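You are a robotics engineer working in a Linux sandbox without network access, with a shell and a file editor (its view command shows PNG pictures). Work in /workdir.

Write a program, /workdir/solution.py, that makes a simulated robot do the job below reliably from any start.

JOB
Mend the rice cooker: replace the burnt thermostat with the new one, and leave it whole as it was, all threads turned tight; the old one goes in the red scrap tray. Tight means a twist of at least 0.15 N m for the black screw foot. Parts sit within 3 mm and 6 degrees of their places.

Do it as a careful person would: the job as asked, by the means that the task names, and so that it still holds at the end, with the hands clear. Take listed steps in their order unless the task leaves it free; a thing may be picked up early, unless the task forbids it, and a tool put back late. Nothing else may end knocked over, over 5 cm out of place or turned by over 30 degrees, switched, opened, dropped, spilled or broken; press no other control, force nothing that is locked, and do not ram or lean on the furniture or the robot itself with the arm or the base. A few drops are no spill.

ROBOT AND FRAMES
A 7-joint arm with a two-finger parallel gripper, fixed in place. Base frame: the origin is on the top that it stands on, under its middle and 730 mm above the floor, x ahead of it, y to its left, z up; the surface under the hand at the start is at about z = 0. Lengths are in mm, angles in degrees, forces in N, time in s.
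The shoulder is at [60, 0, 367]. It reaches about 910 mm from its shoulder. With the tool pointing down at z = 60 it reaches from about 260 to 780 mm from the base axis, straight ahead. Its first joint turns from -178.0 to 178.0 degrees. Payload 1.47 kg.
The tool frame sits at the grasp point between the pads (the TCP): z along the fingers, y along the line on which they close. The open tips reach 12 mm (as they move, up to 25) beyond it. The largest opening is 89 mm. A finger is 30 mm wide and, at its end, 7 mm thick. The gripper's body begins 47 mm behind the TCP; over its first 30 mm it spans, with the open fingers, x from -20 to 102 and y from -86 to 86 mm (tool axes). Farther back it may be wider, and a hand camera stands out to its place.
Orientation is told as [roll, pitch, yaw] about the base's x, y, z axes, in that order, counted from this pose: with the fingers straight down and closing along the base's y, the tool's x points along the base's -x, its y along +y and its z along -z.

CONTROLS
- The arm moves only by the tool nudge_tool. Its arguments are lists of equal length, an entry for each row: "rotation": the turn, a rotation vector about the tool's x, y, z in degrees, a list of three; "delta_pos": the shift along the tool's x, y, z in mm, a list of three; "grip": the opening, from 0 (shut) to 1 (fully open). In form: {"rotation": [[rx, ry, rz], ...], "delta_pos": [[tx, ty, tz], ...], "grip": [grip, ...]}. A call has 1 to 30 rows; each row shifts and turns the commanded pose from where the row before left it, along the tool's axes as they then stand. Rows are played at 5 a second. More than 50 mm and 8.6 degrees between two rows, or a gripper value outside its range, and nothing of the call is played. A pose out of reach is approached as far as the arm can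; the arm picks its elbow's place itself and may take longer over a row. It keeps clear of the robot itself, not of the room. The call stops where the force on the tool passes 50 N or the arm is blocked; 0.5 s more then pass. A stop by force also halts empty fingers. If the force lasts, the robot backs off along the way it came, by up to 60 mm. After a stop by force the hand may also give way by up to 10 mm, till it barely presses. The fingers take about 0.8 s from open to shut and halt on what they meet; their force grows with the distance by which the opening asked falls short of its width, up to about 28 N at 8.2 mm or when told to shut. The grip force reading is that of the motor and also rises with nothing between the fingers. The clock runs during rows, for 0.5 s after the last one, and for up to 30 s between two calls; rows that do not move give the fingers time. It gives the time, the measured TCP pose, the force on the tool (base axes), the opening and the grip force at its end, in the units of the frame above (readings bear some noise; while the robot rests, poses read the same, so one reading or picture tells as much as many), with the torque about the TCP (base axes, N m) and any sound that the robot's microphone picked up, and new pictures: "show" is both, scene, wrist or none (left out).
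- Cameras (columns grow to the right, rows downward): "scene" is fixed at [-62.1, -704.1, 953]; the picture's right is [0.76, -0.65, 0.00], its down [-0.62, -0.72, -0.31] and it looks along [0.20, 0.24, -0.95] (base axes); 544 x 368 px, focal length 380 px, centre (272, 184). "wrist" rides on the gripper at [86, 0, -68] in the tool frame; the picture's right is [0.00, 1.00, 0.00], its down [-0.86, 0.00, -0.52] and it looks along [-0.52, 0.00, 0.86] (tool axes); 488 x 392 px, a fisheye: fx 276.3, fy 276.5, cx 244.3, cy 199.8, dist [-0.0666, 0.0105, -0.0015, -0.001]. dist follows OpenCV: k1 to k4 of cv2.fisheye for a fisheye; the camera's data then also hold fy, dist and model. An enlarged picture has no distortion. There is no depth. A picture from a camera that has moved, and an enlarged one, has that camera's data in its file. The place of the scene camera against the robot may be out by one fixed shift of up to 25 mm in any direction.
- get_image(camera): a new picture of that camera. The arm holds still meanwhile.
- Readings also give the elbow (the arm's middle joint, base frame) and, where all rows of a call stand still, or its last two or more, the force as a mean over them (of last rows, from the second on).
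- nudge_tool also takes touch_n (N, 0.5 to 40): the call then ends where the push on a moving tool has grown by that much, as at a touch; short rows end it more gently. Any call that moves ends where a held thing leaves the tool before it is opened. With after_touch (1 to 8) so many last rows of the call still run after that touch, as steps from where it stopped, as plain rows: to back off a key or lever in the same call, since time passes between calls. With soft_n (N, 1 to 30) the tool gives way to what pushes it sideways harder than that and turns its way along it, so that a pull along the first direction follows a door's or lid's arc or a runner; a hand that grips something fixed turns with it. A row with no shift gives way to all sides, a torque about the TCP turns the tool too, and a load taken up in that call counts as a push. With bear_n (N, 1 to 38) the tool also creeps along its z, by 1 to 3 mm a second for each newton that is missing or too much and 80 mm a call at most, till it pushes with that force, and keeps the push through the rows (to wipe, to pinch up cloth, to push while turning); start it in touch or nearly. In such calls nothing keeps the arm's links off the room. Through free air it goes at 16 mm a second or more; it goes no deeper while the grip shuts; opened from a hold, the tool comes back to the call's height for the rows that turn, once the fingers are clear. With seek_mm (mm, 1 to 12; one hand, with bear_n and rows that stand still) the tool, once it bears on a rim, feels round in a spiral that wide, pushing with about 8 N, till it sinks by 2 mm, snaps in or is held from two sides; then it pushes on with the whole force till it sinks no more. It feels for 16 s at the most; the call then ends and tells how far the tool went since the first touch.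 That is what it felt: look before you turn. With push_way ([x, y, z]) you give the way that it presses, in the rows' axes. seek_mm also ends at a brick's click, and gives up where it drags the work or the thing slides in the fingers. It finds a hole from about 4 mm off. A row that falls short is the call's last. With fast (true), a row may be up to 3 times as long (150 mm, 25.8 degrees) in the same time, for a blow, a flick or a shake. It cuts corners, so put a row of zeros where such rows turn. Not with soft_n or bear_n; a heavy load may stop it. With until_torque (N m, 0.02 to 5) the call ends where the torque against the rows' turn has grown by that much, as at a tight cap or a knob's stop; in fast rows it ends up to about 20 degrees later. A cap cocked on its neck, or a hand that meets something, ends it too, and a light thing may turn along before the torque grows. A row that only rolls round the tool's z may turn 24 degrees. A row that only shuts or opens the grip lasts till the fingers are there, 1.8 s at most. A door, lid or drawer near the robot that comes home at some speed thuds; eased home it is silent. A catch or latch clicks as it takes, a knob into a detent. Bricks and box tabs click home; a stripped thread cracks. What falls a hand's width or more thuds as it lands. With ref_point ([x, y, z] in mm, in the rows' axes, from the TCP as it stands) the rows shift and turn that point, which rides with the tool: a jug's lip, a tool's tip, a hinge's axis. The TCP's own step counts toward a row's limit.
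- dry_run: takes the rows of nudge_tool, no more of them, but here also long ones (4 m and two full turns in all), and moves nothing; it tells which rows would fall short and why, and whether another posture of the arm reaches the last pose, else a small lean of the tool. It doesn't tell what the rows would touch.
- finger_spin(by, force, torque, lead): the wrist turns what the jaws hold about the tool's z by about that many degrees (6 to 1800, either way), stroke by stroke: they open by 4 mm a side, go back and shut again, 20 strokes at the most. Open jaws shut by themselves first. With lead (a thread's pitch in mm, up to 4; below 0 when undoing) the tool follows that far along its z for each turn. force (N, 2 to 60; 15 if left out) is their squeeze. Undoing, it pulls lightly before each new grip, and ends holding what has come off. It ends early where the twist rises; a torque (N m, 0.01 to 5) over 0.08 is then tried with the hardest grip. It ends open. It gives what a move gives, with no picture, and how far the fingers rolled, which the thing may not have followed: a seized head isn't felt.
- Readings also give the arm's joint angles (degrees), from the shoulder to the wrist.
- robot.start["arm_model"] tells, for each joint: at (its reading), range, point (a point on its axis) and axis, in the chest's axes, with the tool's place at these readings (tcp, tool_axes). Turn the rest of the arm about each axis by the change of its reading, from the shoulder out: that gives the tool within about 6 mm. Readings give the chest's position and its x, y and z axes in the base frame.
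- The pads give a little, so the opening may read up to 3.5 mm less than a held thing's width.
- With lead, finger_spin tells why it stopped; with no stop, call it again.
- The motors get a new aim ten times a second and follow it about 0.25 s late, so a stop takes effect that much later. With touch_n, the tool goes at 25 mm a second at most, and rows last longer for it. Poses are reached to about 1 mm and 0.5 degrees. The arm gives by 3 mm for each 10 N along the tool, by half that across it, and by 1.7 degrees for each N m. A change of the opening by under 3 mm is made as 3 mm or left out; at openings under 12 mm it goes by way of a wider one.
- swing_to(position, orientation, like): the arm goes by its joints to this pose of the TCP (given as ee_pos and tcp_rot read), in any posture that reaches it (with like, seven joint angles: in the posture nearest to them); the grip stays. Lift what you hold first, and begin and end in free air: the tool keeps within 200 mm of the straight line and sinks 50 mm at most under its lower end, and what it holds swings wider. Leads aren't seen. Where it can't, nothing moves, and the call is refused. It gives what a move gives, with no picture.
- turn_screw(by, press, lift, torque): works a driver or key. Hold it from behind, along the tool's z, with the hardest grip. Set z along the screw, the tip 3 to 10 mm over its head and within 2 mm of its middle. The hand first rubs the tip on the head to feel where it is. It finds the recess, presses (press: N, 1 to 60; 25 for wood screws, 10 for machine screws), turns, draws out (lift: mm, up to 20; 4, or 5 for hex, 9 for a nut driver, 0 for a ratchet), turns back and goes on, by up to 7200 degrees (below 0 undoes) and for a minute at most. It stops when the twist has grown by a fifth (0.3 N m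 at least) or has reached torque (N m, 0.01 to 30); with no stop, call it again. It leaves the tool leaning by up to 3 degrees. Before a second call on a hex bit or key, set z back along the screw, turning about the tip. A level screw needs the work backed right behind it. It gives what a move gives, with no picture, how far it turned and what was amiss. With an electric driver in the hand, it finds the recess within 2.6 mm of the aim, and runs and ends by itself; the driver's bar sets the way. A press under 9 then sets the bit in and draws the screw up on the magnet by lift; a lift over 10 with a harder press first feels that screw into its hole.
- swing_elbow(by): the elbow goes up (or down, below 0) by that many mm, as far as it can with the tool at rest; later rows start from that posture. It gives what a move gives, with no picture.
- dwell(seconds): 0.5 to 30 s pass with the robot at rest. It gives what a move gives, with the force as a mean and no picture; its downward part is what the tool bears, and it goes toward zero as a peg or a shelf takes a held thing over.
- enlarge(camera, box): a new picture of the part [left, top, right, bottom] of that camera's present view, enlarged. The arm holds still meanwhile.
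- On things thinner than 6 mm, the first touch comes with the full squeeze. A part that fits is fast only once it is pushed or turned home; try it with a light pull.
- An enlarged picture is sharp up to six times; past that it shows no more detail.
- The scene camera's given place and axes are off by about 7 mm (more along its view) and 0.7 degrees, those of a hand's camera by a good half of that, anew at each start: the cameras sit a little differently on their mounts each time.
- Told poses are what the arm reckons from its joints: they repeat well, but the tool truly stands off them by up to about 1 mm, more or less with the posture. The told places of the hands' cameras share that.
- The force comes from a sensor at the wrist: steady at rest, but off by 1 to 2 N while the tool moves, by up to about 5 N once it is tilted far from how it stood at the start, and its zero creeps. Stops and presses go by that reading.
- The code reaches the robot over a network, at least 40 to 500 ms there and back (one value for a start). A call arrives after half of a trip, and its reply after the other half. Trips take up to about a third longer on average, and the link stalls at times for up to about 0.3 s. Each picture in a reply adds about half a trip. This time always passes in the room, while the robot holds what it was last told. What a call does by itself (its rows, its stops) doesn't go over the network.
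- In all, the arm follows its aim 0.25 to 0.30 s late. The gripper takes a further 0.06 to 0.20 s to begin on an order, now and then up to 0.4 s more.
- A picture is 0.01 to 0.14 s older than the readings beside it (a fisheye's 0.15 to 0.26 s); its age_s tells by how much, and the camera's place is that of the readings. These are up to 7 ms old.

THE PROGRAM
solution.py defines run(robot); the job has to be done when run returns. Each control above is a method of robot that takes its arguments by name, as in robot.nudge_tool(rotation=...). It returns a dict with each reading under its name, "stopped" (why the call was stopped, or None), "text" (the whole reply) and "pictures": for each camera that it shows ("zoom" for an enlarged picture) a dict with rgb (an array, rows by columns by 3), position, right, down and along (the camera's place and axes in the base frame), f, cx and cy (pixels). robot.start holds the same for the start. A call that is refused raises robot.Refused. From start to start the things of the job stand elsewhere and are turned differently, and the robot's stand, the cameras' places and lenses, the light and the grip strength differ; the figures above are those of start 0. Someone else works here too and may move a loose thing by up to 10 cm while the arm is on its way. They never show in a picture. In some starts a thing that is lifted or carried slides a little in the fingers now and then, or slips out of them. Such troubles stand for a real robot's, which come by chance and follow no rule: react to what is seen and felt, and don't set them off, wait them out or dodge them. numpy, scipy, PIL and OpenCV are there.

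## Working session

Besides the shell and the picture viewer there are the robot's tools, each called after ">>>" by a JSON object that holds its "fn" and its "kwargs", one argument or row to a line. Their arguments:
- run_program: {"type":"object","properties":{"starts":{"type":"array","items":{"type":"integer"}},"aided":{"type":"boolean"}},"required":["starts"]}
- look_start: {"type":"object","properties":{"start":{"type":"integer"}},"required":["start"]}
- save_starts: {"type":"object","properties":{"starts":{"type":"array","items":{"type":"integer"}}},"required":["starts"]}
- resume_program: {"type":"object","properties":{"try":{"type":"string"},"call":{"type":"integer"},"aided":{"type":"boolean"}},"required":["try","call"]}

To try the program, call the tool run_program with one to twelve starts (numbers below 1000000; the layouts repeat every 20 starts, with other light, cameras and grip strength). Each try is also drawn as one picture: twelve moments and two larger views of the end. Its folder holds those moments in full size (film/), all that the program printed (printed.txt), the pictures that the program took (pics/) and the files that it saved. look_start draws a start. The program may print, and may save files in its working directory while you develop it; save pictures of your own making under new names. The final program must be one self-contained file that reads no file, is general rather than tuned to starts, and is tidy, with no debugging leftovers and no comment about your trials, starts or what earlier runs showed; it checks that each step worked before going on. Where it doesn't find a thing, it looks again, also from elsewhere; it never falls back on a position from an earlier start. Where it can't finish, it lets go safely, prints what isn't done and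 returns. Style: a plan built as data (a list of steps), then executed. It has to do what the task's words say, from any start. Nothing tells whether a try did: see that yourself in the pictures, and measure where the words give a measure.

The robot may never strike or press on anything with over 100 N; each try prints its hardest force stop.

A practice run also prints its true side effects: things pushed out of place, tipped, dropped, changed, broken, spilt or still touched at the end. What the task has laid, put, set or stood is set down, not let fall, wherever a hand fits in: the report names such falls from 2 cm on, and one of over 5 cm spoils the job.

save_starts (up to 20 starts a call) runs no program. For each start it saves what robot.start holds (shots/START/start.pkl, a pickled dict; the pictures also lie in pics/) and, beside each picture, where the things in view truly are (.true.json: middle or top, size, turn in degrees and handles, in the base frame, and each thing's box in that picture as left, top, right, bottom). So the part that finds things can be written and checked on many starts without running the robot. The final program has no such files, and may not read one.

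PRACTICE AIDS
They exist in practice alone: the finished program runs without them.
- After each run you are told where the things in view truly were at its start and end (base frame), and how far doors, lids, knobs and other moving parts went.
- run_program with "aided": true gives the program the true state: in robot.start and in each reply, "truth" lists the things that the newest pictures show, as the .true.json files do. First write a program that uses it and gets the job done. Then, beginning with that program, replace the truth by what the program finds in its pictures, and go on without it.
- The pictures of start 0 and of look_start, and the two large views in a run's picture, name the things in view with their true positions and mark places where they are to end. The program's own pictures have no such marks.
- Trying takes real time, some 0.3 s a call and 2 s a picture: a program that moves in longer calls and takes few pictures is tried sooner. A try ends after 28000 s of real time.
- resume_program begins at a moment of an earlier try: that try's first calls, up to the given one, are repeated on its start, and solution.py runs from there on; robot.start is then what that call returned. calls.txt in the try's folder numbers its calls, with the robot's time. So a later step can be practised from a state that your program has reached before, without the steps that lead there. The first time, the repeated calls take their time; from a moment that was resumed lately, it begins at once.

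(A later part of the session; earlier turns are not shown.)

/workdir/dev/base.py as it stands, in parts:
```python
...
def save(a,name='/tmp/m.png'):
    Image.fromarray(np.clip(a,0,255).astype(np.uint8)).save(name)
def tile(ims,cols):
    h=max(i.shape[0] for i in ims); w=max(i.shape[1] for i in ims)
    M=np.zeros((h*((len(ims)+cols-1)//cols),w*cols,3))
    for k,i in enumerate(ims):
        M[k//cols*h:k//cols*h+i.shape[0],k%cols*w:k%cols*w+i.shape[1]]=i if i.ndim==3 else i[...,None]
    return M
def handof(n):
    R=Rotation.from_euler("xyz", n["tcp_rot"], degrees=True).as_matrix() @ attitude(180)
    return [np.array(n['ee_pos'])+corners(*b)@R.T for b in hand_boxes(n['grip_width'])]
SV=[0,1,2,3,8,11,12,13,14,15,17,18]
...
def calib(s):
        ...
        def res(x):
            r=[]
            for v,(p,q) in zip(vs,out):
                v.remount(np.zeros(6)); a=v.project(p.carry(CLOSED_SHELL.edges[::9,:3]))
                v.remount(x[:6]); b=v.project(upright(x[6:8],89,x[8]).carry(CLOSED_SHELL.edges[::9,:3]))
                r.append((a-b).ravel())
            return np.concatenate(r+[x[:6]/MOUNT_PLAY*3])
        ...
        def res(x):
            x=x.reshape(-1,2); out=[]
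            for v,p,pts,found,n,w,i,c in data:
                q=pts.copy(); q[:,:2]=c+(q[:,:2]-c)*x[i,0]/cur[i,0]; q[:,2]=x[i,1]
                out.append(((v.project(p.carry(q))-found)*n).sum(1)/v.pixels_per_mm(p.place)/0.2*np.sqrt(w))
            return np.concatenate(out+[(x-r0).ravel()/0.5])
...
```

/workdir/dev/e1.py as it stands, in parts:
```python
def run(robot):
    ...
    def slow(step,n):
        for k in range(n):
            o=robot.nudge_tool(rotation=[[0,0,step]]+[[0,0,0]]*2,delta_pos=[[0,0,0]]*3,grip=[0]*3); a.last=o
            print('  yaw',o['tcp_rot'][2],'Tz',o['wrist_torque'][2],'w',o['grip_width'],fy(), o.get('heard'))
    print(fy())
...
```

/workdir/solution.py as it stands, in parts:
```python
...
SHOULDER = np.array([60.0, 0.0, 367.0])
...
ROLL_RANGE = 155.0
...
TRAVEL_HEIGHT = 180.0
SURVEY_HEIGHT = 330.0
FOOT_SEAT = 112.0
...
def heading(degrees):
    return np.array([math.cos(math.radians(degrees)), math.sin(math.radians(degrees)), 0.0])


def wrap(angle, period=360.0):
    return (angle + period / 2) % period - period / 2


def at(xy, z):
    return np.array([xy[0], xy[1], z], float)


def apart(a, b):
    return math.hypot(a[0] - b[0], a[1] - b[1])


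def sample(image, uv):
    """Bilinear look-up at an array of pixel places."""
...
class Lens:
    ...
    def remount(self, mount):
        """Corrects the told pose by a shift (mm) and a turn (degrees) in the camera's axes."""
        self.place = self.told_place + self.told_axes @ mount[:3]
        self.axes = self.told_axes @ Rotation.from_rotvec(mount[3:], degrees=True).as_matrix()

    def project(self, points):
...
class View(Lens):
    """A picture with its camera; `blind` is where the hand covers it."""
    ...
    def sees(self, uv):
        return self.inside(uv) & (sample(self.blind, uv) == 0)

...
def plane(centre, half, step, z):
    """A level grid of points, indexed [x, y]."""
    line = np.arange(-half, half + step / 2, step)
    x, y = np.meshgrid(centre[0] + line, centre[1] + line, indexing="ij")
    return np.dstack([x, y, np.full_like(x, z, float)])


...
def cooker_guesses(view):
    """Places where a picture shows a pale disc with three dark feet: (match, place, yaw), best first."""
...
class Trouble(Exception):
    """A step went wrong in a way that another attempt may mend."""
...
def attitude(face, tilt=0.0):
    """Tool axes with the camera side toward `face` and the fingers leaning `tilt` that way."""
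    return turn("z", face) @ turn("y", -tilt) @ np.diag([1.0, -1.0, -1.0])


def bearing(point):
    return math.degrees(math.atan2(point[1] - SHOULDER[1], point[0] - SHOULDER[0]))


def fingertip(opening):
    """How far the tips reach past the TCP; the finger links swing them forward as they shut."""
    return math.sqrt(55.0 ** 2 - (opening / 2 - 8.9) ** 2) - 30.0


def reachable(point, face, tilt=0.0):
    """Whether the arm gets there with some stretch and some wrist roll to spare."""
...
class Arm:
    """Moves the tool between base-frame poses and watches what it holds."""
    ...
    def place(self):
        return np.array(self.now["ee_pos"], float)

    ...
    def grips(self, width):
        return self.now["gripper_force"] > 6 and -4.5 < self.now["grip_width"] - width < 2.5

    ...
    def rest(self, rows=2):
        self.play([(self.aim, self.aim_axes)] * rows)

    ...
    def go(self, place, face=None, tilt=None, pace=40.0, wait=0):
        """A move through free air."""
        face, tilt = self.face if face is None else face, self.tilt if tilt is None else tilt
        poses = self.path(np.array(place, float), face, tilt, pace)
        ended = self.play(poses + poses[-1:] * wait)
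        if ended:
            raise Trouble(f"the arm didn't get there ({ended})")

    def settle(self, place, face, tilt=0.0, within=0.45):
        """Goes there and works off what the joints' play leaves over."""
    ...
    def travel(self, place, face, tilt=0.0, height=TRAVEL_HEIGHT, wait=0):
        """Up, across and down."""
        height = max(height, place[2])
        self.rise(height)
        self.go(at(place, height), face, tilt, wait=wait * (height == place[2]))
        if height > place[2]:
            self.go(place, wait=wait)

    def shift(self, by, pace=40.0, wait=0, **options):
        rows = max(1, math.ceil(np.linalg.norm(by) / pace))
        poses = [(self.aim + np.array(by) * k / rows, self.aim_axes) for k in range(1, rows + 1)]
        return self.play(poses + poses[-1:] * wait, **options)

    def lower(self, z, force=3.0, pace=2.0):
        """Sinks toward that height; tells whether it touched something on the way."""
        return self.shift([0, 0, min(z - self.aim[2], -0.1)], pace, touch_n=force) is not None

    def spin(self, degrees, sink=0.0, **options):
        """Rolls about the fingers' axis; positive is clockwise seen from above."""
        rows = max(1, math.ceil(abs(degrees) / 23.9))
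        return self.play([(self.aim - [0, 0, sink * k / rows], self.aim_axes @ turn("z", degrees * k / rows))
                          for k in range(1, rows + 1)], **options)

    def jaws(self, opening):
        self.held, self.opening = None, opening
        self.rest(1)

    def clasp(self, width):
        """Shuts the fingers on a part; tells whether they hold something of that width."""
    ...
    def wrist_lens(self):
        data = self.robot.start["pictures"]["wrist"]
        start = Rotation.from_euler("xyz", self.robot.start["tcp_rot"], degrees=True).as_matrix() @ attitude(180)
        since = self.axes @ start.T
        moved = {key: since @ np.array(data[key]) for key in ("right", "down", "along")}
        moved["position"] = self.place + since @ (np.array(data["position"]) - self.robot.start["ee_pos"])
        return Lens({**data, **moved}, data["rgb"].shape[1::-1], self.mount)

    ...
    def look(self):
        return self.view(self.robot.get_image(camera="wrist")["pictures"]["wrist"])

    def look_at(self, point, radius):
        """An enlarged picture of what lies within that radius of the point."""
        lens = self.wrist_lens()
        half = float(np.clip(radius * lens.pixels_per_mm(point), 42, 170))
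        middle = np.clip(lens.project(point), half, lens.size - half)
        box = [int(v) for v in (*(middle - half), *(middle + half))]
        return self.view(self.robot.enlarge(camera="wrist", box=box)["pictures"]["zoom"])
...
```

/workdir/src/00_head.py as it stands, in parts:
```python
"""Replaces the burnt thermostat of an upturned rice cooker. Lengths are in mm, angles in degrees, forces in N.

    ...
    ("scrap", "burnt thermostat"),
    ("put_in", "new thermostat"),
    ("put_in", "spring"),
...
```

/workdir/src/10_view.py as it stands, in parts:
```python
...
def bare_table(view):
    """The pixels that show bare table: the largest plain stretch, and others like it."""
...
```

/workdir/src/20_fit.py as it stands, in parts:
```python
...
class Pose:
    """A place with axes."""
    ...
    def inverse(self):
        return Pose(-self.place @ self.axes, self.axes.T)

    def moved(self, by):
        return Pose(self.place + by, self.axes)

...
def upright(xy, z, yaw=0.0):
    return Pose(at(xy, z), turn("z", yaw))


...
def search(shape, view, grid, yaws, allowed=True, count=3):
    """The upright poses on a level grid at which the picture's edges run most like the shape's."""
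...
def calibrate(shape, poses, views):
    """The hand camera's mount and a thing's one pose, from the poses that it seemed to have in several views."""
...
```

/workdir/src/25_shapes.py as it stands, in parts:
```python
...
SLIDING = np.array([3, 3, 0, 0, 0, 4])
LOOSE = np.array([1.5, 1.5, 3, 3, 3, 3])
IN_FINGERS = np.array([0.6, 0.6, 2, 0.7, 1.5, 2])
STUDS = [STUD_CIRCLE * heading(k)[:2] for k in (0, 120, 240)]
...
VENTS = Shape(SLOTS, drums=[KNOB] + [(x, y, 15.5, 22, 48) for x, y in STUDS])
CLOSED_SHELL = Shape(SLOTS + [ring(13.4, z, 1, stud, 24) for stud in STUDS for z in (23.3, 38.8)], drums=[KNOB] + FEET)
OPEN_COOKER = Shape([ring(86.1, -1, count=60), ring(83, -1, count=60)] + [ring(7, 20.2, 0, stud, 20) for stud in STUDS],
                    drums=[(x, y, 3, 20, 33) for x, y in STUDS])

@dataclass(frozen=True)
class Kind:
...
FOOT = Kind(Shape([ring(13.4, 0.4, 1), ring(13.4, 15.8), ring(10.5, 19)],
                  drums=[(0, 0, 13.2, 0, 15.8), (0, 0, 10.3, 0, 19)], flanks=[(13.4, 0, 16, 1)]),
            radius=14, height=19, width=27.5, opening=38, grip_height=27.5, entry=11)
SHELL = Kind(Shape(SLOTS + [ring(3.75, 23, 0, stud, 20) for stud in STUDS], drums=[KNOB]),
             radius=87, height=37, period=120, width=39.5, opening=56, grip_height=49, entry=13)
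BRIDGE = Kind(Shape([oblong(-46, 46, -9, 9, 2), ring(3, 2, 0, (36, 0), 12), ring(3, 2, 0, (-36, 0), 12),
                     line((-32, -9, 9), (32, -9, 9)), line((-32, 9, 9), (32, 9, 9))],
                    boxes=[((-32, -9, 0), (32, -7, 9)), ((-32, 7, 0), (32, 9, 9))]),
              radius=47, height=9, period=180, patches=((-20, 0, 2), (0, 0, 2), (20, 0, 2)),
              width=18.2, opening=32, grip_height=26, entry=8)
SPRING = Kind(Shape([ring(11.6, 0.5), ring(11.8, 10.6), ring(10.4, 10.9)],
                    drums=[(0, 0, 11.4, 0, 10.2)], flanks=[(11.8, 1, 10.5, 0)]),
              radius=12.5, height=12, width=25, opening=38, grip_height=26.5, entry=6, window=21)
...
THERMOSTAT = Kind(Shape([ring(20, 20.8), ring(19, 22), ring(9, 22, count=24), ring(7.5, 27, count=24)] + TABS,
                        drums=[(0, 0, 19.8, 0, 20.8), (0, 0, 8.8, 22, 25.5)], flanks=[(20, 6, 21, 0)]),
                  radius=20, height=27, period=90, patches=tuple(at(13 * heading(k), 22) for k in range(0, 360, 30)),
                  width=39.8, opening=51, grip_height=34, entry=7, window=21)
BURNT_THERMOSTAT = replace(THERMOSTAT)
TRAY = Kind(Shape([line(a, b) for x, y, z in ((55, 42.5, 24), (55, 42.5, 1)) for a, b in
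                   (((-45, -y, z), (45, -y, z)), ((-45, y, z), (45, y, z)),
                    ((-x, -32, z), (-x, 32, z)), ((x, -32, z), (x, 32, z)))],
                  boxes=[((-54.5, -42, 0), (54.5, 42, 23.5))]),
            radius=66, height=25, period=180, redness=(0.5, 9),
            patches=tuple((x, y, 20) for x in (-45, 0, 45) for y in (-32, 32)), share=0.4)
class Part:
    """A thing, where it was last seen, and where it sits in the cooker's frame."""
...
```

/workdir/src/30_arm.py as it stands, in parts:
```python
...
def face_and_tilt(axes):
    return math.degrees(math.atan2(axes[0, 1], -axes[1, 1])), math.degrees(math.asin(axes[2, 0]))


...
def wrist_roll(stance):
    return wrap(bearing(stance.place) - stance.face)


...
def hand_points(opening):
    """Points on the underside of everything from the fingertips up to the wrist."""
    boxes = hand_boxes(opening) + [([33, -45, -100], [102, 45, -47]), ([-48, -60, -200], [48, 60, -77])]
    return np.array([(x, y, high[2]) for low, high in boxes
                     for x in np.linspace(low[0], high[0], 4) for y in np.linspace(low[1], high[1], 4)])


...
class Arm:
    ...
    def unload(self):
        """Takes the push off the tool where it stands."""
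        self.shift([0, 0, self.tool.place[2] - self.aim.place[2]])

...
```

```bash
cd /workdir && cat > src/40_bench.py <<'E'


# ---------------------------------------------------------------- the bench


class Bench:
    """A map of the bare table, and the columns that stand on it."""
    STEP, HALF = 5.0, 1100.0

    def __init__(self):
        self.grid = plane((0, 0), self.HALF, self.STEP, 0)
        self.bare = np.zeros(self.grid.shape[:2], bool)
        self.depth = np.zeros(self.bare.shape)
        self.tint = 0.0

    def add(self, view):
        table, uv = bare_table(view), view.project(self.grid)
        if table.any():
            self.tint = redness(np.median(view.smooth[table > 0], axis=0))
        near = np.linalg.norm(self.grid - view.place, axis=-1) < 2 * view.place[2]
        self.open_up(near & view.sees(uv) & (sample(table, uv) > 0))

    def know(self, xy, radius):
        """Takes a known thing off the map; its columns stand for it from now on."""
        self.open_up(np.linalg.norm(self.grid - at(xy, 0), axis=-1) < radius)

    def open_up(self, cells):
        self.bare |= cells
        bare = ndimage.binary_closing(self.bare) & (np.abs(self.grid).max(-1) > STAND_HALF_WIDTH)
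        self.depth = self.STEP * (ndimage.distance_transform_edt(bare) - ndimage.distance_transform_edt(~bare))

    def room(self, points):
        """The distance from anything unknown; below zero inside it."""
        cells = (np.asarray(points)[..., :2] + self.HALF) / self.STEP
        return ndimage.map_coordinates(self.depth, np.moveaxis(cells, -1, 0), order=1, mode="nearest")


def redness(colour):
    return math.log((colour[0] + 3) / (colour[2] + 3))


def gap_to(points, columns):
    """The distance of each point from the nearest of the columns."""
    x, y, radius, top = np.array(columns).T
    aside = np.hypot(points[..., None, 0] - x, points[..., None, 1] - y) - radius
    above = points[..., None, 2] - top
    outside = np.hypot(np.maximum(aside, 0), np.maximum(above, 0))
    return (outside + np.minimum(np.maximum(aside, above), 0)).min(-1)
E
cat > src/50_job.py <<'E'


# ---------------------------------------------------------------- the job


class Job:
    """The steps of PLAN. Each one begins by looking, so it can be tried again whatever went wrong."""

    def __init__(self, robot):
        self.robot, self.arm, self.bench = robot, Arm(robot), Bench()
        self.cooker = None      # the pose that the shell has when it is on
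        self.carried = None
        self.hold = None        # the pose of the gripped part in the tool frame
        self.attempt = 0
        self.parts = {f"foot {k + 1}": Part(FOOT, upright(stud, FOOT_SEAT - SHELL_SEAT)) for k, stud in enumerate(STUDS)}
        self.parts.update({
            "shell": Part(SHELL, upright((0, 0), 0)),
            "bridge": Part(BRIDGE, upright((0, 0), BRIDGE_SEAT - SHELL_SEAT, 90)),
            "spring": Part(SPRING, upright((0, 0), SPRING_SEAT - SHELL_SEAT, 90)),
            "burnt thermostat": Part(BURNT_THERMOSTAT, upright((0, 0), THERMOSTAT_SEAT - SHELL_SEAT, 90)),
            "new thermostat": Part(THERMOSTAT, upright((0, 0), THERMOSTAT_SEAT - SHELL_SEAT, 90)),
            "tray": Part(TRAY)})
        self.shell, self.bridge, self.tray = (self.parts[name] for name in ("shell", "bridge", "tray"))

    def seat(self, part):
        return self.cooker @ part.seat

    # ------------------------------------------------------------ seeing

    def matches(self, kind, pose, share, view):
        """Whether a fit is good enough and has the kind's colour."""
        uv = view.project(pose.carry(kind.patches))
        colour = np.median(sample(view.smooth, uv), axis=0)
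        return share > kind.share and kind.redness[0] < redness(colour) - self.bench.tint < kind.redness[1]

    def sight(self, kind, guess, spread):
        """Takes a close picture and returns the pose of a part that stands level near the guess, or None."""
        view = self.arm.look_at(guess.carry([0, 0, kind.height / 2]), min(kind.radius, 65) + spread + 5)
        step = math.degrees(2.5 / min(kind.radius, 50))
        yaws = guess.yaw + np.arange(0, kind.period or step, step)
        starts = search(kind.shape, view, plane(guess.place, spread, 1.5, guess.place[2]), yaws)
        if kind is SHELL and starts:
            starts = [starts[0] @ upright((0, 0), 0, yaw) for yaw in range(0, 120, 15)]
        fits = [fit(kind.shape, start, [view], SLIDING * [1, 1, 1, 1, 1, kind.period > 0], (2, 1, 0.6))
                for start in starts]
        pose, share = max(fits, key=lambda result: result[1], default=(guess, 0))
        if not self.matches(kind, pose, share, view):
            return None
        return upright(pose.place, pose.place[2], guess.yaw + wrap(pose.yaw - guess.yaw, kind.period or 1))

    def scan(self, part, view):
        """Looks for a part all over the table that a wide picture shows."""
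        kind, step = part.kind, 3.0 if part.kind.radius < 60 else 4.0
        grid = plane(view.place, 1.5 * view.place[2], step, 0)
        others = [(*other.pose.place[:2], 10, 9) for other in self.parts.values()
                  if other is not part and other.on_bench and other is not self.tray]
        allowed = (self.bench.room(grid) > -kind.radius - 15) & view.sees(view.project(grid))
        allowed &= gap_to(grid, others + [(*self.cooker.place[:2], 100, 9)]) > 0
        yaws = np.arange(0, kind.period, 5) if kind in (BRIDGE, TRAY, SHELL) else [0]
        for guess in search(kind.shape, view, grid, yaws, allowed):
            pose = self.sight(kind, upright(guess.place, 0, part.pose.yaw if part.pose else guess.yaw), 12)
            if pose:
                part.pose = pose
                return True
        return False

    def lookouts(self, near):
        """High stances over that place, over the cooker and all round it."""
        ring_round = [self.cooker.place + 260 * heading(bearing(self.cooker.place) + k) for k in (90, -90, 45, -45, 0)]
        for k, xy in enumerate([near, self.cooker.place] + ring_round):
            out = np.array(xy[:2]) - SHOULDER[:2]
            xy = SHOULDER[:2] + out * np.clip(np.linalg.norm(out), 300, 600) / np.linalg.norm(out)
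            rolls = sorted((0, 120, -120) if k < 2 else (90, -90), key=lambda roll: abs(roll - self.arm.roll))
            yield from (Stance(at(xy, SURVEY_HEIGHT), bearing(xy) - roll) for roll in rolls)

    def hunt(self, part):
        """Finds a part that isn't where it was."""
        for stance in self.lookouts(part.pose.place if part.pose else self.cooker.place):
            self.arm.travel(stance)
            view = self.arm.look()
            self.bench.add(view)
            if self.scan(part, view):
                return
        raise Trouble("it is nowhere to be seen")

    def over_cooker(self, part):
        """Stands over the cooker as the part is gripped, and measures the cooker anew in that posture."""
        seat = self.seat(part)
        if part.kind is FOOT:
            stance = Stance(at(seat.place, 190), bearing(seat.place) - np.clip(self.arm.roll, -110, 110))
        else:
            faces = self.seat(self.bridge).yaw + np.array([0, 180])
            stance = min((Stance(at(seat.place, 190), face) for face in faces), key=lambda s: abs(wrist_roll(s)))
        self.arm.travel(stance)
        view = self.arm.look_at(self.cooker.carry([0, 0, 15]), 90)
        (closed, closed_share), (opened, open_share) = (fit(shape, self.cooker, [view], SLIDING * 0.5)
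                                                        for shape in (VENTS, OPEN_COOKER))
        if max(closed_share, open_share) > 0.6:
            self.cooker = closed if closed_share > open_share else opened

    def in_cooker(self, part):
        """Looks at a part's seat from over it; returns its pose if it is on or near the seat, else None."""
        kind, seat = part.kind, self.seat(part)
        view = self.arm.look_at(seat.carry([0, 0, kind.height / 2]), min(kind.radius, 65) + 14)
        freedom = {FOOT: np.array([0.4, 0.4, 3, 0, 0, 0]), SHELL: LOOSE}.get(kind, LOOSE * [0.6, 0.6, 0.5, 0.5, 0.5, kind.period > 0])
        yaws = range(0, 90, 10) if kind.shape is THERMOSTAT.shape else [0]
        starts = [seat @ upright((0, 0), 0, yaw) for yaw in yaws]
        fits = [fit(kind.shape, start, [view], freedom, (1.5, 1, 0.6)) for start in starts]
        pose, share = max(fits, key=lambda result: result[1])
        for lift in np.arange(3, kind.entry + 4, 3):
            other, other_share = fit(kind.shape, upright(seat.place, seat.place[2] + lift, pose.yaw), [view], freedom)
            if other_share > share + 0.08:
                pose, share = other, other_share
        return pose if self.matches(kind, pose, share, view) else None

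    def seated(self, part):
        """Looks whether the part sits in its place, and notes where it is if it is about there."""
        self.over_cooker(part)
        pose = self.in_cooker(part)
        if pose is None:
            return False
        part.pose, seat = pose, self.seat(part)
        return apart(pose.place, seat.place) < 2.6 and abs(pose.place[2] - seat.place[2]) < 2.2 and pose.lean < 4.5

    def locate(self, part):
        """Ends over the part, with its pose freshly seen."""
        if not part.on_bench:
            self.over_cooker(part)
            pose = self.in_cooker(part)
            if pose:
                part.pose = pose
                return
            self.hunt(part)
        for _ in range(4):
            stance = self.grasp_stance(part)
            self.arm.jaws(part.kind.opening)
            self.arm.travel(stance._replace(place=stance.place + [0, 0, 60]))
            pose = self.sight(part.kind, part.pose, 15)
            if pose is None:
                if not self.scan(part, self.arm.look()):
                    self.hunt(part)
                continue
            moved, part.pose = apart(pose.place, part.pose.place), pose
            if moved < 10:
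                return
        raise Trouble("it can't be made out from close by")

    def check_hold(self):
        """Measures how the carried part now lies in the fingers."""
        kind, tool = self.carried.kind, self.arm.tool
        guess = tool @ self.hold
        view = self.arm.look_at(guess.carry([0, 0, kind.height / 2]), min(kind.radius, 60) + 10)
        freedom = IN_FINGERS * [1, 1, 1, 1, 1, kind.period > 0]
        fits = [fit(kind.shape, guess.moved([0, 0, -slide]), [view], freedom, (2, 1, 0.6), tool.axes)
                for slide in np.arange(0, 13, 2.5)]
        pose, share = max(fits, key=lambda result: result[1] - 0.01 * np.linalg.norm(result[0].place - guess.place))
        if share > 0.7 * kind.share:
            self.hold = tool.inverse() @ pose

    # ------------------------------------------------------------ choosing where the hand goes

    def columns(self, without):
        x, y = self.cooker.place[:2]
        rows = [(x, y, 92, 131), (x, y, 110, 90), (x, y, 138, 40)]
        return rows + [row for part in self.parts.values() if part is not without and part.on_bench
                       for row in part.columns()]

    def easiest(self, stances, part):
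        """Of the stances in reach, the one that best keeps the hand clear and turns it least; None if there's none."""
        points, columns = hand_points(part.kind.opening), self.columns(part)

        def merit(stance):
            hand = stance.place + points @ attitude(stance.face, stance.tilt).T
            clear = min(3 * gap_to(hand, columns).min(), self.bench.room(hand).min() + 15, 45)
            roll = wrist_roll(stance)
            return clear - 0.02 * abs(roll - self.arm.roll) - 0.1 * max(0, abs(roll) - 110) - 0.8 * abs(stance.tilt)

        return max(filter(reachable, stances), key=merit, default=None)

    def grasps(self, part, tilt):
        kind, pose = part.kind, part.pose
        lowest = fingertip(kind.width) * math.cos(math.radians(tilt)) + 15 * math.sin(math.radians(tilt)) + 2.5
        for yaw in range(0, 360, 180 if kind is BRIDGE else 10):
            back = 12 * math.sin(math.radians(tilt)) * heading(pose.yaw + yaw)
            yield Stance(pose.place - back + [0, 0, max(kind.grip_height, lowest)], pose.yaw + yaw, tilt)

    def seatings(self, part, hold):
        """The stances in reach that put a part, held like that, into its seat."""
        seat, line_up = self.seat(part), self.seat(self.bridge).yaw
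        turns = {FOOT: range(0, 360, 5), THERMOSTAT: range(0, 360, 90), SHELL: range(0, 360, 120)}
        stances = [placing(hold, seat @ upright((0, 0), 0, yaw)) for yaw in turns.get(part.kind, (0, 180))]
        return [stance for stance in stances if reachable(stance) and abs(stance.tilt) < 9
                and abs(wrap(stance.face - line_up, 180)) <= part.kind.window]

    def grasp_stance(self, part):
        """How to grip a part on the bench: upright and fit for its seat if that can be, else leaning out."""
        fitting = [stance for stance in self.grasps(part, 0) if self.seatings(part, holding(stance, part.pose))]
        stance = self.easiest(fitting, part) or self.easiest(
            [stance for tilt in range(0, 45, 6) for stance in self.grasps(part, tilt)], part)
        if stance is None:
            raise Trouble("it is out of reach")
        return stance

    def free_spot(self, part, avoid=()):
        """The bare place nearest the cooker with room for the part and the hand; the shell's is set aside first."""
        if part is not self.shell and not self.shell.on_bench and self.shell.spot is None:
            self.shell.spot = self.free_spot(self.shell)
        radius, grid = part.kind.radius, plane(self.cooker.place, 550, 10, 0)
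        taken = self.columns(part) + [(*xy, 35, 9) for xy in avoid]
        if part is not self.shell and self.shell.spot is not None:
            taken.append((*self.shell.spot, SHELL.radius, 9))
        reach = np.linalg.norm(grid - at(SHOULDER, 0), axis=-1)
        way = np.linalg.norm(grid - at(self.cooker.place, 0), axis=-1)
        route = np.min([self.bench.room(grid + k * (at(self.cooker.place, 0) - grid)) for k in np.arange(0, 1, 0.1)], 0)
        spare = np.min([gap_to(grid, taken) - radius - (25 if part is self.shell else 45), route - max(radius + 20, 90),
                        way - 200, reach - 275, 640 - reach], 0)
        best = np.unravel_index(np.argmax(10 * np.minimum(spare, 0) - way), way.shape)
        if spare[best] < -28:
            raise Trouble("there is no room to set it down")
        return grid[best][:2]

    # ------------------------------------------------------------ handling

    def grip(self, part, stance):
        """Comes down round a part and shuts the fingers."""
        arm, kind = self.arm, part.kind
        arm.jaws(kind.opening)
        if abs(wrap(stance.face - arm.stance.face)) > 12 or apart(stance.place, arm.aim.place) > 15:
            arm.go(stance._replace(place=at(stance.place, arm.aim.place[2])))
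        overlap = kind.height + fingertip(kind.opening) - kind.grip_height
        arm.settle(stance._replace(place=stance.place + [0, 0, overlap + 3]))
        if arm.lower(stance.place[2], pace=4) and arm.tool.place[2] > stance.place[2] + 2.5:
            raise Trouble("the fingers met something on the way down")
        arm.clasp(kind.width)
        self.hold = arm.tool.inverse() @ part.pose
        self.hold.place[1] = 0

    def pick(self, part):
        """Takes a part that has just been seen, and lifts it free."""
        arm, kind, pose = self.arm, part.kind, part.pose
        if part.on_bench:
            self.grip(part, self.grasp_stance(part))
        else:
            face = arm.stance.face
            if kind is FOOT:
                face = bearing(pose.place) - STROKE_END
            elif kind is BRIDGE:
                face = pose.yaw + 180 * round((face - pose.yaw) / 180)
            self.grip(part, Stance(pose.place + [0, 0, kind.grip_height], face))
            if kind is FOOT:
                self.unscrew()
            if arm.shift([0, 0, 16], pace=1.5 if kind is BRIDGE else 4):
                raise Trouble("it doesn't come off")
        self.carried = part

    def carry(self, stance, above):
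        """Brings the carried part over the place of a stance and looks at how it is held."""
        height = max(TRAVEL_HEIGHT, CLEAR_OF_COOKER + np.linalg.norm(self.hold.place))
        self.arm.travel(stance._replace(place=stance.place + [0, 0, above]), height)
        self.check_hold()

    def release(self, opening=None):
        part, self.carried = self.carried, None
        pose = self.arm.tool @ self.hold
        self.arm.unload()
        self.arm.jaws(opening or part.kind.opening)
        return pose

    def set_down(self, stance):
        """Lowers the carried part until it stands; tells whether it got down to where it should."""
        self.arm.go(stance._replace(place=at(stance.place, self.arm.aim.place[2])), wait=1)
        if not self.arm.lower(stance.place[2] + 4, pace=5) and not self.arm.lower(stance.place[2] - 9):
            raise Trouble("it meets nothing to stand on")
        return self.arm.tool.place[2] < stance.place[2] + 7.5

    def park(self):
        """Sets the carried part down on a free spot."""
        part, blocked = self.carried, []
        for _ in range(3):
            spot = self.free_spot(part, blocked)
            stance = self.easiest([placing(self.hold, upright(spot, 0, yaw)) for yaw in range(0, 360, 10)], part)
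            if stance:
                target = upright(spot, 0, (Pose(stance.place, attitude(*stance[1:])) @ self.hold).yaw)
                self.carry(stance, 35)
                if self.set_down(placing(self.hold, target)):
                    pose = self.release()
                    part.pose, part.spot = upright(pose.place, 0, pose.yaw), None
                    return
            blocked.append(spot)
        raise Trouble("every spot that looked free was taken")

    def fetch(self, part):
        """Ends with the part in the fingers, held so that it can go into its seat, and over that seat."""
        for _ in range(3):
            self.locate(part)
            self.pick(part)
            if self.seatings(part, self.hold):
                self.carry(self.seating(part), part.kind.entry + 22)
                if self.seatings(part, self.hold):
                    return
            self.park()
        raise Trouble("it can't be gripped as its seat needs it")

    def seating(self, part):
        best_roll = -STROKE_END if part.kind is FOOT else 0
        return min(self.seatings(part, self.hold), key=lambda stance: abs(wrist_roll(stance) - best_roll))

    def insert(self, part, short):
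        """Lowers the carried part into its seat, feeling about if it stops more than `short` over it."""
        arm, stance = self.arm, self.seating(part)
        tries = [np.zeros(3)] + [radius * heading(stance.face + yaw) for radius in (1.3, 2.6)
                                 for yaw in (0, 180, 90, 270, 45, 225, 135, 315)]
        start = stance.place[2] + part.kind.entry + 3
        for aside in tries:
            arm.settle(stance._replace(place=at(stance.place + aside, start)))
            if not arm.lower(stance.place[2] - 5):
                raise Trouble("it meets no seat")
            if arm.tool.place[2] < stance.place[2] + short:
                return
            start = arm.tool.place[2] + 2.5
            arm.shift([0, 0, start - arm.aim.place[2]])
        raise Trouble("it doesn't go into its seat")

    # ------------------------------------------------------------ threads

    def threaded(self):
        """Tries the gripped foot with a light pull."""
        arm = self.arm
        arm.rest(2)
        before = arm.push
        arm.shift([0, 0, 2.2 + max(0, before) / 3.3], wait=2)
        caught = arm.push < min(before, 0) - 2 or arm.push < -4.5
        if caught:
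            arm.unload()
        return caught

    def fresh_grip(self, roll):
        """Opens, rolls the wrist back to that angle and shuts again."""
        arm = self.arm
        arm.jaws(FOOT.opening)
        arm.spin(roll - arm.roll)
        arm.clasp(FOOT.width)

    def unscrew(self):
        arm = self.arm
        for _ in range(16):
            stroke = -STROKE_END - arm.roll
            if arm.spin(stroke, stroke / 360 * THREAD_PITCH):
                raise Trouble("the foot is stuck")
            if not self.threaded():
                return
            self.fresh_grip(STROKE_END)
        raise Trouble("the foot doesn't come off its thread")

    def screw_home(self, foot):
        """Turns the gripped foot down its stud until it is tight."""
        arm, lowest, idle = self.arm, FOOT_SEAT + FOOT.grip_height - 0.7, 0
        for _ in range(20):
            stroke = STROKE_END - arm.roll
            sink = np.clip(arm.aim.place[2] - lowest, 0, stroke / 360 * THREAD_PITCH)
            if arm.spin(stroke, sink, until_torque=0.1) and self.tighten():
                return
            if self.carried and self.threaded():
                foot.pose, self.carried = self.seat(foot), None
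            elif self.carried:
                idle += 1
                if idle > 3 or not arm.lower(arm.aim.place[2] - 9):
                    raise Trouble("the thread doesn't take")
            self.fresh_grip(-STROKE_END)
        raise Trouble("the foot doesn't get tight")

    def tighten(self):
        """Goes on in small turns while the twist builds up; tells whether it got tight."""
        twists = [self.arm.now["wrist_torque"][2]]
        for _ in range(12):
            if self.arm.roll > ROLL_RANGE:
                return False
            self.arm.spin(3.5)
            twists.append(self.arm.now["wrist_torque"][2])
            if np.mean(twists[-2:]) > TIGHT:
                return True
            if len(twists) > 4 and max(twists[-4:]) < 0.08:
                return False
        return np.mean(sorted(twists)[-4:]) > 0.75 * TIGHT

    # ------------------------------------------------------------ the steps

    def cooker_guess(self):
        """Roughly where the cooker is: from the first pictures, else by looking round from high up."""
        views = [View(self.robot.start["pictures"]["scene"]), self.arm.view(self.robot.start["pictures"]["wrist"])]
        if self.attempt < 2:
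            found = sorted((guess for view in views for guess in cooker_guesses(view)), key=lambda guess: -guess[0])
            if found and found[0][0] > 0.58 - 0.1 * self.attempt:
                return found[0]
        first = bearing(self.robot.start["ee_pos"])
        for swing in (0, 35, 70, -35, -70, 105, -105):
            if abs(first + swing) < 150:
                self.arm.travel(Stance(at(SHOULDER + 430 * heading(first + swing), SURVEY_HEIGHT + 40), first + swing))
                found = cooker_guesses(self.arm.look())
                if found and found[0][0] > 0.55:
                    return found[0]
        raise Trouble("the cooker is nowhere to be seen")

    def survey(self, _):
        """Finds the cooker, calibrates the hand camera on it, maps the table and finds the tray and the new part."""
        arm, (_, xy, yaw) = self.arm, self.cooker_guess()
        guess, wide, close, poses = upright(xy, SHELL_SEAT, yaw), [], [], []
        rolls = np.array([120, 0, -120]) * (1 if arm.roll > 0 else -1)
        for height, roll in [(SURVEY_HEIGHT, roll) for roll in rolls] + [(190, roll) for roll in rolls[::-1]]:
            face, high = bearing(xy) - roll, height == SURVEY_HEIGHT
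            arm.travel(Stance(at(guess.place, height) + 20 * high * heading(face), face))
            if high:
                wide.append(arm.look())
            view = arm.look_at(guess.carry([0, 0, 23]), 115 if high else 85)
            starts = search(CLOSED_SHELL, view, plane(guess.place, 18 if poses else 48, 1.5, SHELL_SEAT),
                            guess.yaw + np.arange(-12, 12.1, 2))
            fits = [fit(CLOSED_SHELL, start, [view], [3, 3, 6, 0, 0, 3]) for start in starts]
            pose, share = max(fits, key=lambda result: result[1], default=(guess, 0))
            if share > 0.55:
                close.append(view)
                poses.append(pose)
                guess = upright(np.mean([pose.place for pose in poses], 0), SHELL_SEAT, pose.yaw)
            elif not poses:
                raise Trouble("the cooker isn't where it seemed to be")
        mount, cooker, share = calibrate(VENTS, poses, close)
        if len(poses) < 4 or share < 0.7:
            raise Trouble("the hand camera can't be calibrated")
        arm.mount, self.cooker = mount, cooker
        for view in wide:
            view.remount(mount)
            self.bench.add(view)
        self.bench.know(cooker.place, 142)
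        for part in (self.tray, self.parts["new thermostat"]):
            self.hunt(part)
            self.bench.know(part.pose.place, part.kind.radius + 22)

    def line_up_with_bridge(self):
        """The shell looks the same three ways round; the bridge tells which way the inside lies."""
        self.over_cooker(self.bridge)
        view = self.arm.look_at(self.seat(self.bridge).place, 60)
        yaw = max((0, 120, 240), key=lambda yaw: fit(
            BRIDGE.shape, self.cooker @ upright((0, 0), 0, yaw) @ self.bridge.seat, [view], SLIDING * 0.5)[1])
        for part in self.parts.values():
            if part.kind in (BRIDGE, SPRING, THERMOSTAT, BURNT_THERMOSTAT):
                part.seat = upright((0, 0), 0, yaw) @ part.seat

    def take_off(self, part):
        if part is self.bridge and part.pose is None:
            self.line_up_with_bridge()
        self.locate(part)
        if not part.on_bench:
            self.pick(part)
            self.park()

    def in_tray(self, part):
        x, y, z = self.tray.pose.inverse().carry(part.pose.place)
        return abs(x) < 40 and abs(y) < 28 and z < 10

    def look_at_tray(self):
        """Stands over the tray, wherever it now is."""
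        for _ in range(3):
            centre = at(self.tray.pose.place, TRAVEL_HEIGHT + 10)
            stance = self.easiest([Stance(centre + back * heading(face), face, tilt) for face in range(0, 360, 15)
                                   for back, tilt in ((-25, 0), (-60, 0), (-120, 0), (-120, 20))], self.tray)
            if stance:
                self.arm.travel(stance)
                pose = self.sight(TRAY, self.tray.pose, 15)
                if pose:
                    self.tray.pose = pose
                    return
            self.hunt(self.tray)
        raise Trouble("the tray can't be made out")

    def lies_in_tray(self, part):
        self.look_at_tray()
        pose = self.sight(part.kind, self.tray.pose.moved([0, 0, TRAY_FLOOR]), 39)
        if pose:
            part.pose = pose
        return pose is not None and self.in_tray(part)

    def scrap(self, part):
        if part.pose is not None and self.lies_in_tray(part):
            return
        self.locate(part)
        self.pick(part)
        self.look_at_tray()
        self.check_hold()
        options = []
        for along, yaw in itertools.product((0, -14, 14), range(0, 360, 10)):
            level = placing(self.hold, self.tray.pose @ upright((along, 0), TRAY_FLOOR, yaw))
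            for lean in range(0, 40, 5):
                axes, rim = attitude(level.face, level.tilt + lean), part.kind.radius * math.sin(math.radians(lean))
                middle = self.tray.pose.carry([along, 0, TRAY_FLOOR + rim])
                options.append(Stance(middle - axes @ self.hold.place, level.face, level.tilt + lean))
        stance = self.easiest(options, part)
        if stance is None:
            raise Trouble("the tray is out of reach")
        self.arm.travel(stance._replace(place=stance.place + [0, 0, 40]))
        if not self.set_down(stance):
            raise Trouble("it doesn't get down into the tray")
        part.pose = upright(self.release(part.kind.width + 8).place, TRAY_FLOOR)
        if not self.lies_in_tray(part):
            raise Trouble("it isn't seen in the tray")

    def put_in(self, part):
        if self.seated(part):
            return
        self.fetch(part)
        self.insert(part, 2.5)
        part.pose = self.release()
        if not self.seated(part):
            raise Trouble("it doesn't sit in its place")

    def clip_on(self, part):
        arm = self.arm
        arm.heard = ""
        self.over_cooker(part)
        self.fetch(part)
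        self.insert(part, 4.0)
        free = arm.push - 3
        for _ in range(14):
            if "snap" in arm.heard or arm.push - free > 38 or arm.shift([0, 0, -1.2], wait=1):
                break
        part.pose = self.release()
        if "snap" not in arm.heard:
            raise Trouble("it didn't click")
        if not self.seated(part):
            raise Trouble("it doesn't sit in its place")

    def screw_on(self, foot):
        self.over_cooker(foot)
        pose = self.in_cooker(foot)
        if pose:
            self.grip(foot, Stance(pose.place + [0, 0, FOOT.grip_height], bearing(pose.place) + STROKE_END))
            foot.pose = pose
        else:
            self.fetch(foot)
            self.insert(foot, FOOT.entry + 3)
        self.screw_home(foot)
        self.arm.jaws(FOOT.opening)
        if not self.seated(foot):
            self.take_off(foot)
            raise Trouble("it went tight before it was down")

    def recover(self):
        """Frees the hand: what it carries is set down, what is fast is let go."""
        arm = self.arm
        try:
            if self.carried and arm.held:
                self.park()
        except Trouble as trouble:
            print(f"  setting it down: {trouble}")
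        if self.carried and not arm.held:
            below = arm.tool @ self.hold
            over_cooker = apart(below.place, self.cooker.place) < 90
            self.carried.pose = upright(below.place, SHELL_SEAT if over_cooker else 0, below.yaw)
        elif self.carried:
            arm.lower(20, pace=4)
        self.carried = None
        arm.unload()
        arm.jaws(max(arm.opening, arm.now["grip_width"] + 9))
        arm.shift([0, 0, max(1, TRAVEL_HEIGHT - arm.aim.place[2])])

    def do(self, action, name):
        """Carries out one step; tells whether it is done."""
        for self.attempt in range(ATTEMPTS):
            try:
                getattr(self, action)(self.parts.get(name))
                return True
            except (Trouble, self.robot.Refused) as trouble:
                print(f"{action} {name}: {trouble}")
                self.recover()
        return False


def holding(stance, pose):
    """The pose that a part has in the tool frame when it is gripped from that stance."""
    return Pose(stance.place, attitude(stance.face, stance.tilt)).inverse() @ pose


def placing(hold, pose):
    """The stance that brings a part, held like that, to the pose."""
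    face, tilt = face_and_tilt(pose.axes @ hold.axes.T)
    tilt = tilt if abs(tilt) > 1.5 else 0.0
    return Stance(pose.place - attitude(face, tilt) @ hold.place, face, tilt)


def run(robot):
    job = Job(robot)
    for number, (action, name) in enumerate(PLAN):
        if not job.do(action, name):
            print("Not done:", "; ".join(f"{action} {name}" for action, name in PLAN[number:]))
            break
    else:
        print("The rice cooker is mended.")
    job.arm.shift([0, 0, max(1, SURVEY_HEIGHT - job.arm.aim.place[2])])
E
sed -i 's/^@dataclass(frozen=True)/@dataclass(frozen=True, eq=False)/' src/25_shapes.py
cat > dev/debug.py <<'E'


# ======== development instrumentation (not part of the final program)
import pickle as _pk, time as _tm, traceback as _tb
_LOG = open("log.txt", "w")
_FITS = []
_J = {}
def _log(*a):
    print(*a, file=_LOG, flush=True)
def _f(a, n=1):
    return "[" + " ".join(f"{x:.{n}f}" for x in np.ravel(a)) + "]"
def _P(p):
    return "None" if p is None else f"{_f(p.place,2)} yaw {p.yaw:.1f} lean {p.lean:.1f}"
_KN = {FOOT: "foot", SHELL: "shell", BRIDGE: "bridge", SPRING: "spring", THERMOSTAT: "new", BURNT_THERMOSTAT: "burnt", TRAY: "tray"}
_TN = {"foot": "screw foot", "shell": "base shell", "bridge": "bridge", "spring": "spring", "new": "new thermo", "burnt": "burnt thermo", "tray": "scrap tray"}
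def _truth(kn, near):
    ts = [t for t in _J.get("truth", []) if _TN[kn] in t["name"]]
    if not ts:
        return ""
    t = min(ts, key=lambda t: apart(t.get("centre", t.get("top")), near))
    return f"TRUE {t.get('centre', t.get('top'))} z0 {t.get('foot_top_z',[0])[0]} yaw {t['yaw']} tilt {t.get('tilt')}"
class _Rob:
    def __init__(s, r):
        s.r, s.start, s.Refused, s.n = r, r.start, r.Refused, 0
    def __getattr__(s, name):
        def call(**k):
            o = getattr(s.r, name)(**k)
            s.n += 1
            if "truth" in o:
                _J["truth"] = o["truth"]
            if "ee_pos" in o:
                extra = " ".join(l for l in o["text"].splitlines() if l.startswith("heard") or "out of reach" in l)
                j = o["joint angles"]
                _log(f"   #{s.n} {name[:5]} n{len(k.get('grip', []))} t{o['t']:.0f} p{_f(o['ee_pos'])} r{_f(o['tcp_rot'])} F{_f(o.get('mean force', o['ft_force']))} Tz{o['wrist_torque'][2]} w{o['grip_width']} g{o['gripper_force']} j3 {j[2]:.0f} j7 {j[6]:.0f}",
                     {a: b for a, b in k.items() if a not in ("rotation", "delta_pos", "grip")} or "", (o["stopped"] or "")[:60], extra[:150])
            else:
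                _log(f"   #{s.n} {name} {k.get('box','')}")
            _J["n"] = s.n
            return o
        return call
_view0 = Arm.view
def _view(self, picture):
    v = _view0(self, picture)
    v.n, v.tool, v.width, v.truth = _J.get("n", 0), self.tool, self.now["grip_width"], _J.get("truth")
    return v
Arm.view = _view
_m0 = Job.matches
def _m(self, kind, pose, share, view):
    ok = _m0(self, kind, pose, share, view)
    c = np.median(sample(view.smooth, view.project(pose.carry(kind.patches))), axis=0)
    import sys
    who = sys._getframe(1).f_code.co_name
    _log(f"  SEE {who} {_KN[kind]} #{view.n} share {share:.2f} red {redness(c) - self.bench.tint:.2f} {'ok' if ok else 'NO'} {_P(pose)}", _truth(_KN[kind], pose.place))
    _FITS.append(dict(who=who, kind=_KN[kind], n=view.n, place=pose.place, axes=pose.axes, share=share, ok=ok, width=view.width, mount=self.arm.mount, truth=view.truth, cooker=(self.cooker.place, self.cooker.axes)))
    return ok
Job.matches = _m
def _wrap(name, after=None):
    f0 = getattr(Job, name)
    def f(self, *a, **k):
        nm = [n for n, p in self.parts.items() if any(p is x for x in a)]
        if after is None:
            _log(f" > {name} {nm}")
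        before = self.hold
        r = f0(self, *a, **k)
        if after:
            after(self, r, before, *a)
        return r
    setattr(Job, name, f)
for _n in ("survey", "take_off", "scrap", "put_in", "clip_on", "screw_on", "recover", "hunt", "pick", "park", "insert", "tighten", "release"):
    _wrap(_n)
_fit0 = fit
def fit(*a, **k):
    r = _fit0(*a, **k)
    _J.setdefault("fits", []).append((r, a[2][0]))
    del _J["fits"][:-12]
    return r
def _ch(self, r, before):
    v = _J["fits"][-1][1]
    pose = self.arm.tool @ self.hold
    kn = _KN[self.carried.kind]
    share = max(x[1] for x, w in _J["fits"] if w is v)
    d = before.inverse() @ self.hold
    _log(f"  HOLD {kn} #{v.n} share {share:.2f} hold {_f(self.hold.place,2)} change {_f(self.hold.place - before.place,2)} rot {_f(Rotation.from_matrix(self.hold.axes @ before.axes.T).as_rotvec(degrees=True))} world {_P(pose)}", _truth(kn, pose.place))
    _FITS.append(dict(who="hold", kind=kn, n=v.n, place=pose.place, axes=pose.axes, share=share, ok=True, width=v.width, mount=self.arm.mount, truth=v.truth, before=(before.place, before.axes), tool=(self.arm.tool.place, self.arm.tool.axes)))
_wrap("check_hold", _ch)
_wrap("over_cooker", lambda self, r, b, *a: _log(f"  COOKER {_P(self.cooker)} shares {[round(x[1], 2) for x, w in _J['fits'][-2:]]}"))
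_wrap("free_spot", lambda self, r, b, *a: _log(f"  SPOT {_KN[a[0].kind]} {_f(r)}"))
_wrap("seated", lambda self, r, b, *a: _log(f"  SEATED {r} {_P(self.seat(a[0]).inverse() @ a[0].pose) if a[0].pose else ''}"))
_print0 = print
def _pr(*a, **k):
    _print0(*a, **k)
    if "file" not in k:
        _print0("!!", *a, file=_LOG, flush=True)
print = _pr
_run0 = run
def run(robot):
    t0 = _tm.process_time()
    try:
        _run0(_Rob(robot))
    except Exception:
        print(_tb.format_exc()[-900:])
    print("cpu", round(_tm.process_time() - t0))
    _pk.dump(_FITS, open("fits.pkl", "wb"))
E
cat > dev/build.sh <<'E'
#!/bin/bash
cd /workdir
cat src/*.py "$@" > solution.py
python -c "import ast;ast.parse(open('solution.py').read())" && wc -l solution.py
E
chmod +x dev/build.sh
cat > /tmp/short.py <<'E'
PLAN = PLAN[:2]
E
dev/build.sh dev/debug.py /tmp/short.py; python -m pyflakes solution.py 2>&1 | head
```

```text
1477 solution.py
python3.13: No module named pyflakes
```

```bash
cd /workdir && wc -l src/*.py && cat > /tmp/a.py <<'E'
exec(open('/workdir/dev/base.py').read())
import time
class R: pass
ims=[]
for s in SV:
    saved,start,vs,mount,p=calib(s)
    r=R(); r.start=start; job=Job(r); job.cooker=p
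    t0=time.time()
    m,c,yaw=cooker_guesses(View(start['pictures']['scene']))[0]
    v=View(saved[1][0],hand=handof(saved[1][1]))
    st=search(CLOSED_SHELL,v,plane(c,48,1.5,SHELL_SEAT),yaw+np.arange(-12,12.1,2))
    fs=[fit(CLOSED_SHELL,a,[v],[3,3,6,0,0,3]) for a in st]
    t1=time.time()
    ws=[View(saved[i][0],mount,handof(saved[i][1])) for i in (0,2,4)]
    for w in ws: job.bench.add(w)
    job.bench.know(p.place,142)
    out=[]
    for name,tn in (('tray','scrap tray'),('new thermostat','new thermostat')):
        T=[t for t in saved[-1][1]['truth']+start['truth'] if t['name']==tn][0]; c=T.get('centre',T.get('top'))
        part=job.parts[name]; res=[]
        for w in ws:
            got=[]
            job.sight=lambda k,g,sp: got.append(round(apart(g.place,c)))
            job.scan(part,w); res.append(got if w.sees(w.project(at(c,15))) else '-')
        part.pose=upright(c,0,T['yaw']); job.bench.know(c,part.kind.radius+22); out.append(res)
    t2=time.time()
    print(s,[round(f[1],2) for f in fs],round(wrap(fs[0][0].yaw-p.yaw,120),1),out,round(t1-t0,1),round(t2-t1,1))
    im=np.dstack([np.clip(job.bench.depth+60,0,255)]*3)*(job.bench.depth>0)[...,None]; im=cv2.resize(im,None,fx=2,fy=2)
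    px=lambda xy:(int((xy[1]+1100)/2.5),int((xy[0]+1100)/2.5))
    for n in ('foot 1','foot 2','foot 3','shell','bridge','spring'):
        part=job.parts[n]
        try: xy=job.free_spot(part)
        except Trouble as e: print(n,e); continue
        part.pose=upright(xy,0); part.spot=None
    for x,y,rad,top in job.columns(None): cv2.circle(im,px((x,y)),int(rad/2.5),(255,0,0),1)
    new=job.parts['new thermostat']; stc=job.grasp_stance(new)
    hp=stc.place+hand_points(51)@attitude(stc.face,stc.tilt).T
    for q in hp: cv2.circle(im,px(q),1,(0,255,0),-1)
    print('    grasp',round(stc.face),stc.tilt,round(wrist_roll(stc)),'gap',gap_to(hp,job.columns(new)).min().round(),job.bench.room(hp).min().round(),round(time.time()-t2,1))
    cv2.circle(im,px((0,0)),5,(255,255,0),-1)
    ims.append(cv2.getRectSubPix(im.astype(np.float32),(400,400),tuple(map(float,px(p.place)))))
save(tile(ims,4))
E
python /tmp/a.py
```

```text
   63 src/00_head.py
  145 src/10_view.py
  194 src/20_fit.py
   84 src/25_shapes.py
  243 src/30_arm.py
   48 src/40_bench.py
  596 src/50_job.py
 1373 total
0 [0.9, 0.14, 0.16] 0.1 [[[1, 210, 285], '-', [2, 16, 270]], [[421, 420, 329], '-', '-']] 0.9 26.0
    grasp 291 24 -12 gap 69.0 6.0 0.3
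1 [0.91, 0.21, 0.07] 0.0 [[[4, 424, 484], '-', [4, 624, 263]], [[165, 4, 312], [2, 356, 282], [3, 364, 320]]] 0.9 26.8
    grasp 116 0 -111 gap 24.0 61.0 0.3
2 [0.9, 0.13, 0.12] -0.0 [[[5, 640, 301], '-', [5, 538, 23]], [[134, 132, 224], '-', [195, 3, 210]]] 0.8 27.0
    grasp 263 0 52 gap 2.0 -29.0 0.3
3 [0.91, 0.11, 0.09] -0.1 [[[4, 660, 330], '-', [4, 546, 580]], [[86, 388, 288], [0, 291, 326], [2, 258, 110]]] 0.8 26.0
    grasp 322 0 9 gap 21.0 119.0 0.3
8 [0.91, 0.12, 0.15] -0.2 [[[3, 16, 316], [1, 19, 523], [2, 18, 303]], [[197, 4, 300], '-', [482, 4, 153]]] 0.8 25.3
    grasp 179 0 116 gap 4.0 8.0 0.3
11 [0.91, 0.18, 0.13] 0.3 [[[2, 450, 204], [1, 216, 209], [1, 424, 424]], [[320, 3, 835], [1, 178, 476], [393, 384, 413]]] 0.9 29.1
    grasp 482 0 -116 gap 23.0 107.0 0.3
12 [0.9, 0.2, 0.13] 0.2 [[[2, 454, 446], [4, 652, 764], [19, 3, 396]], [[73, 3, 428], [2, 277, 379], [228, 2, 116]]] 0.9 23.1
    grasp -40 0 15 gap 13.0 94.0 0.3
13 [0.91, 0.17, 0.12] 0.1 [[[1, 19, 428], [1, 506, 431], [19, 2, 485]], [[1, 114, 230], [210, 0, 217], [2, 307, 299]]] 0.9 27.0
    grasp 286 0 84 gap 15.0 83.0 0.3
14 [0.91, 0.15, 0.11] -0.1 [[[1, 472, 252], [2, 301, 469], [1, 291, 320]], [[342, 2, 260], [3, 292, 186], [139, 269, 241]]] 0.9 24.4
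    grasp 162 0 110 gap 19.0 67.0 0.3
15 [0.89, 0.13, 0.1] -0.1 [[[2, 167, 538], '-', [4, 373, 318]], [[310, 2, 136], [3, 301, 282], [104, 289, 2]]] 0.9 27.3
    grasp 297 0 77 gap 33.0 131.0 0.3
17 [0.91, 0.13, 0.14] 0.1 [[[2, 456, 190], [0, 436, 263], [2, 192, 228]], [[3, 430, 250], [1, 420, 198], [236, 347, 1]]] 0.9 25.7
    grasp 424 0 -154 gap 64.0 37.0 0.3
18 [0.9, 0.1, 0.11] 0.1 [[[2, 215, 485], [3, 600, 610], [1, 489, 586]], ['-', [2, 205, 321], [168, 279, 214]]] 0.8 26.3
    grasp -131 0 42 gap 21.0 63.0 0.3
```

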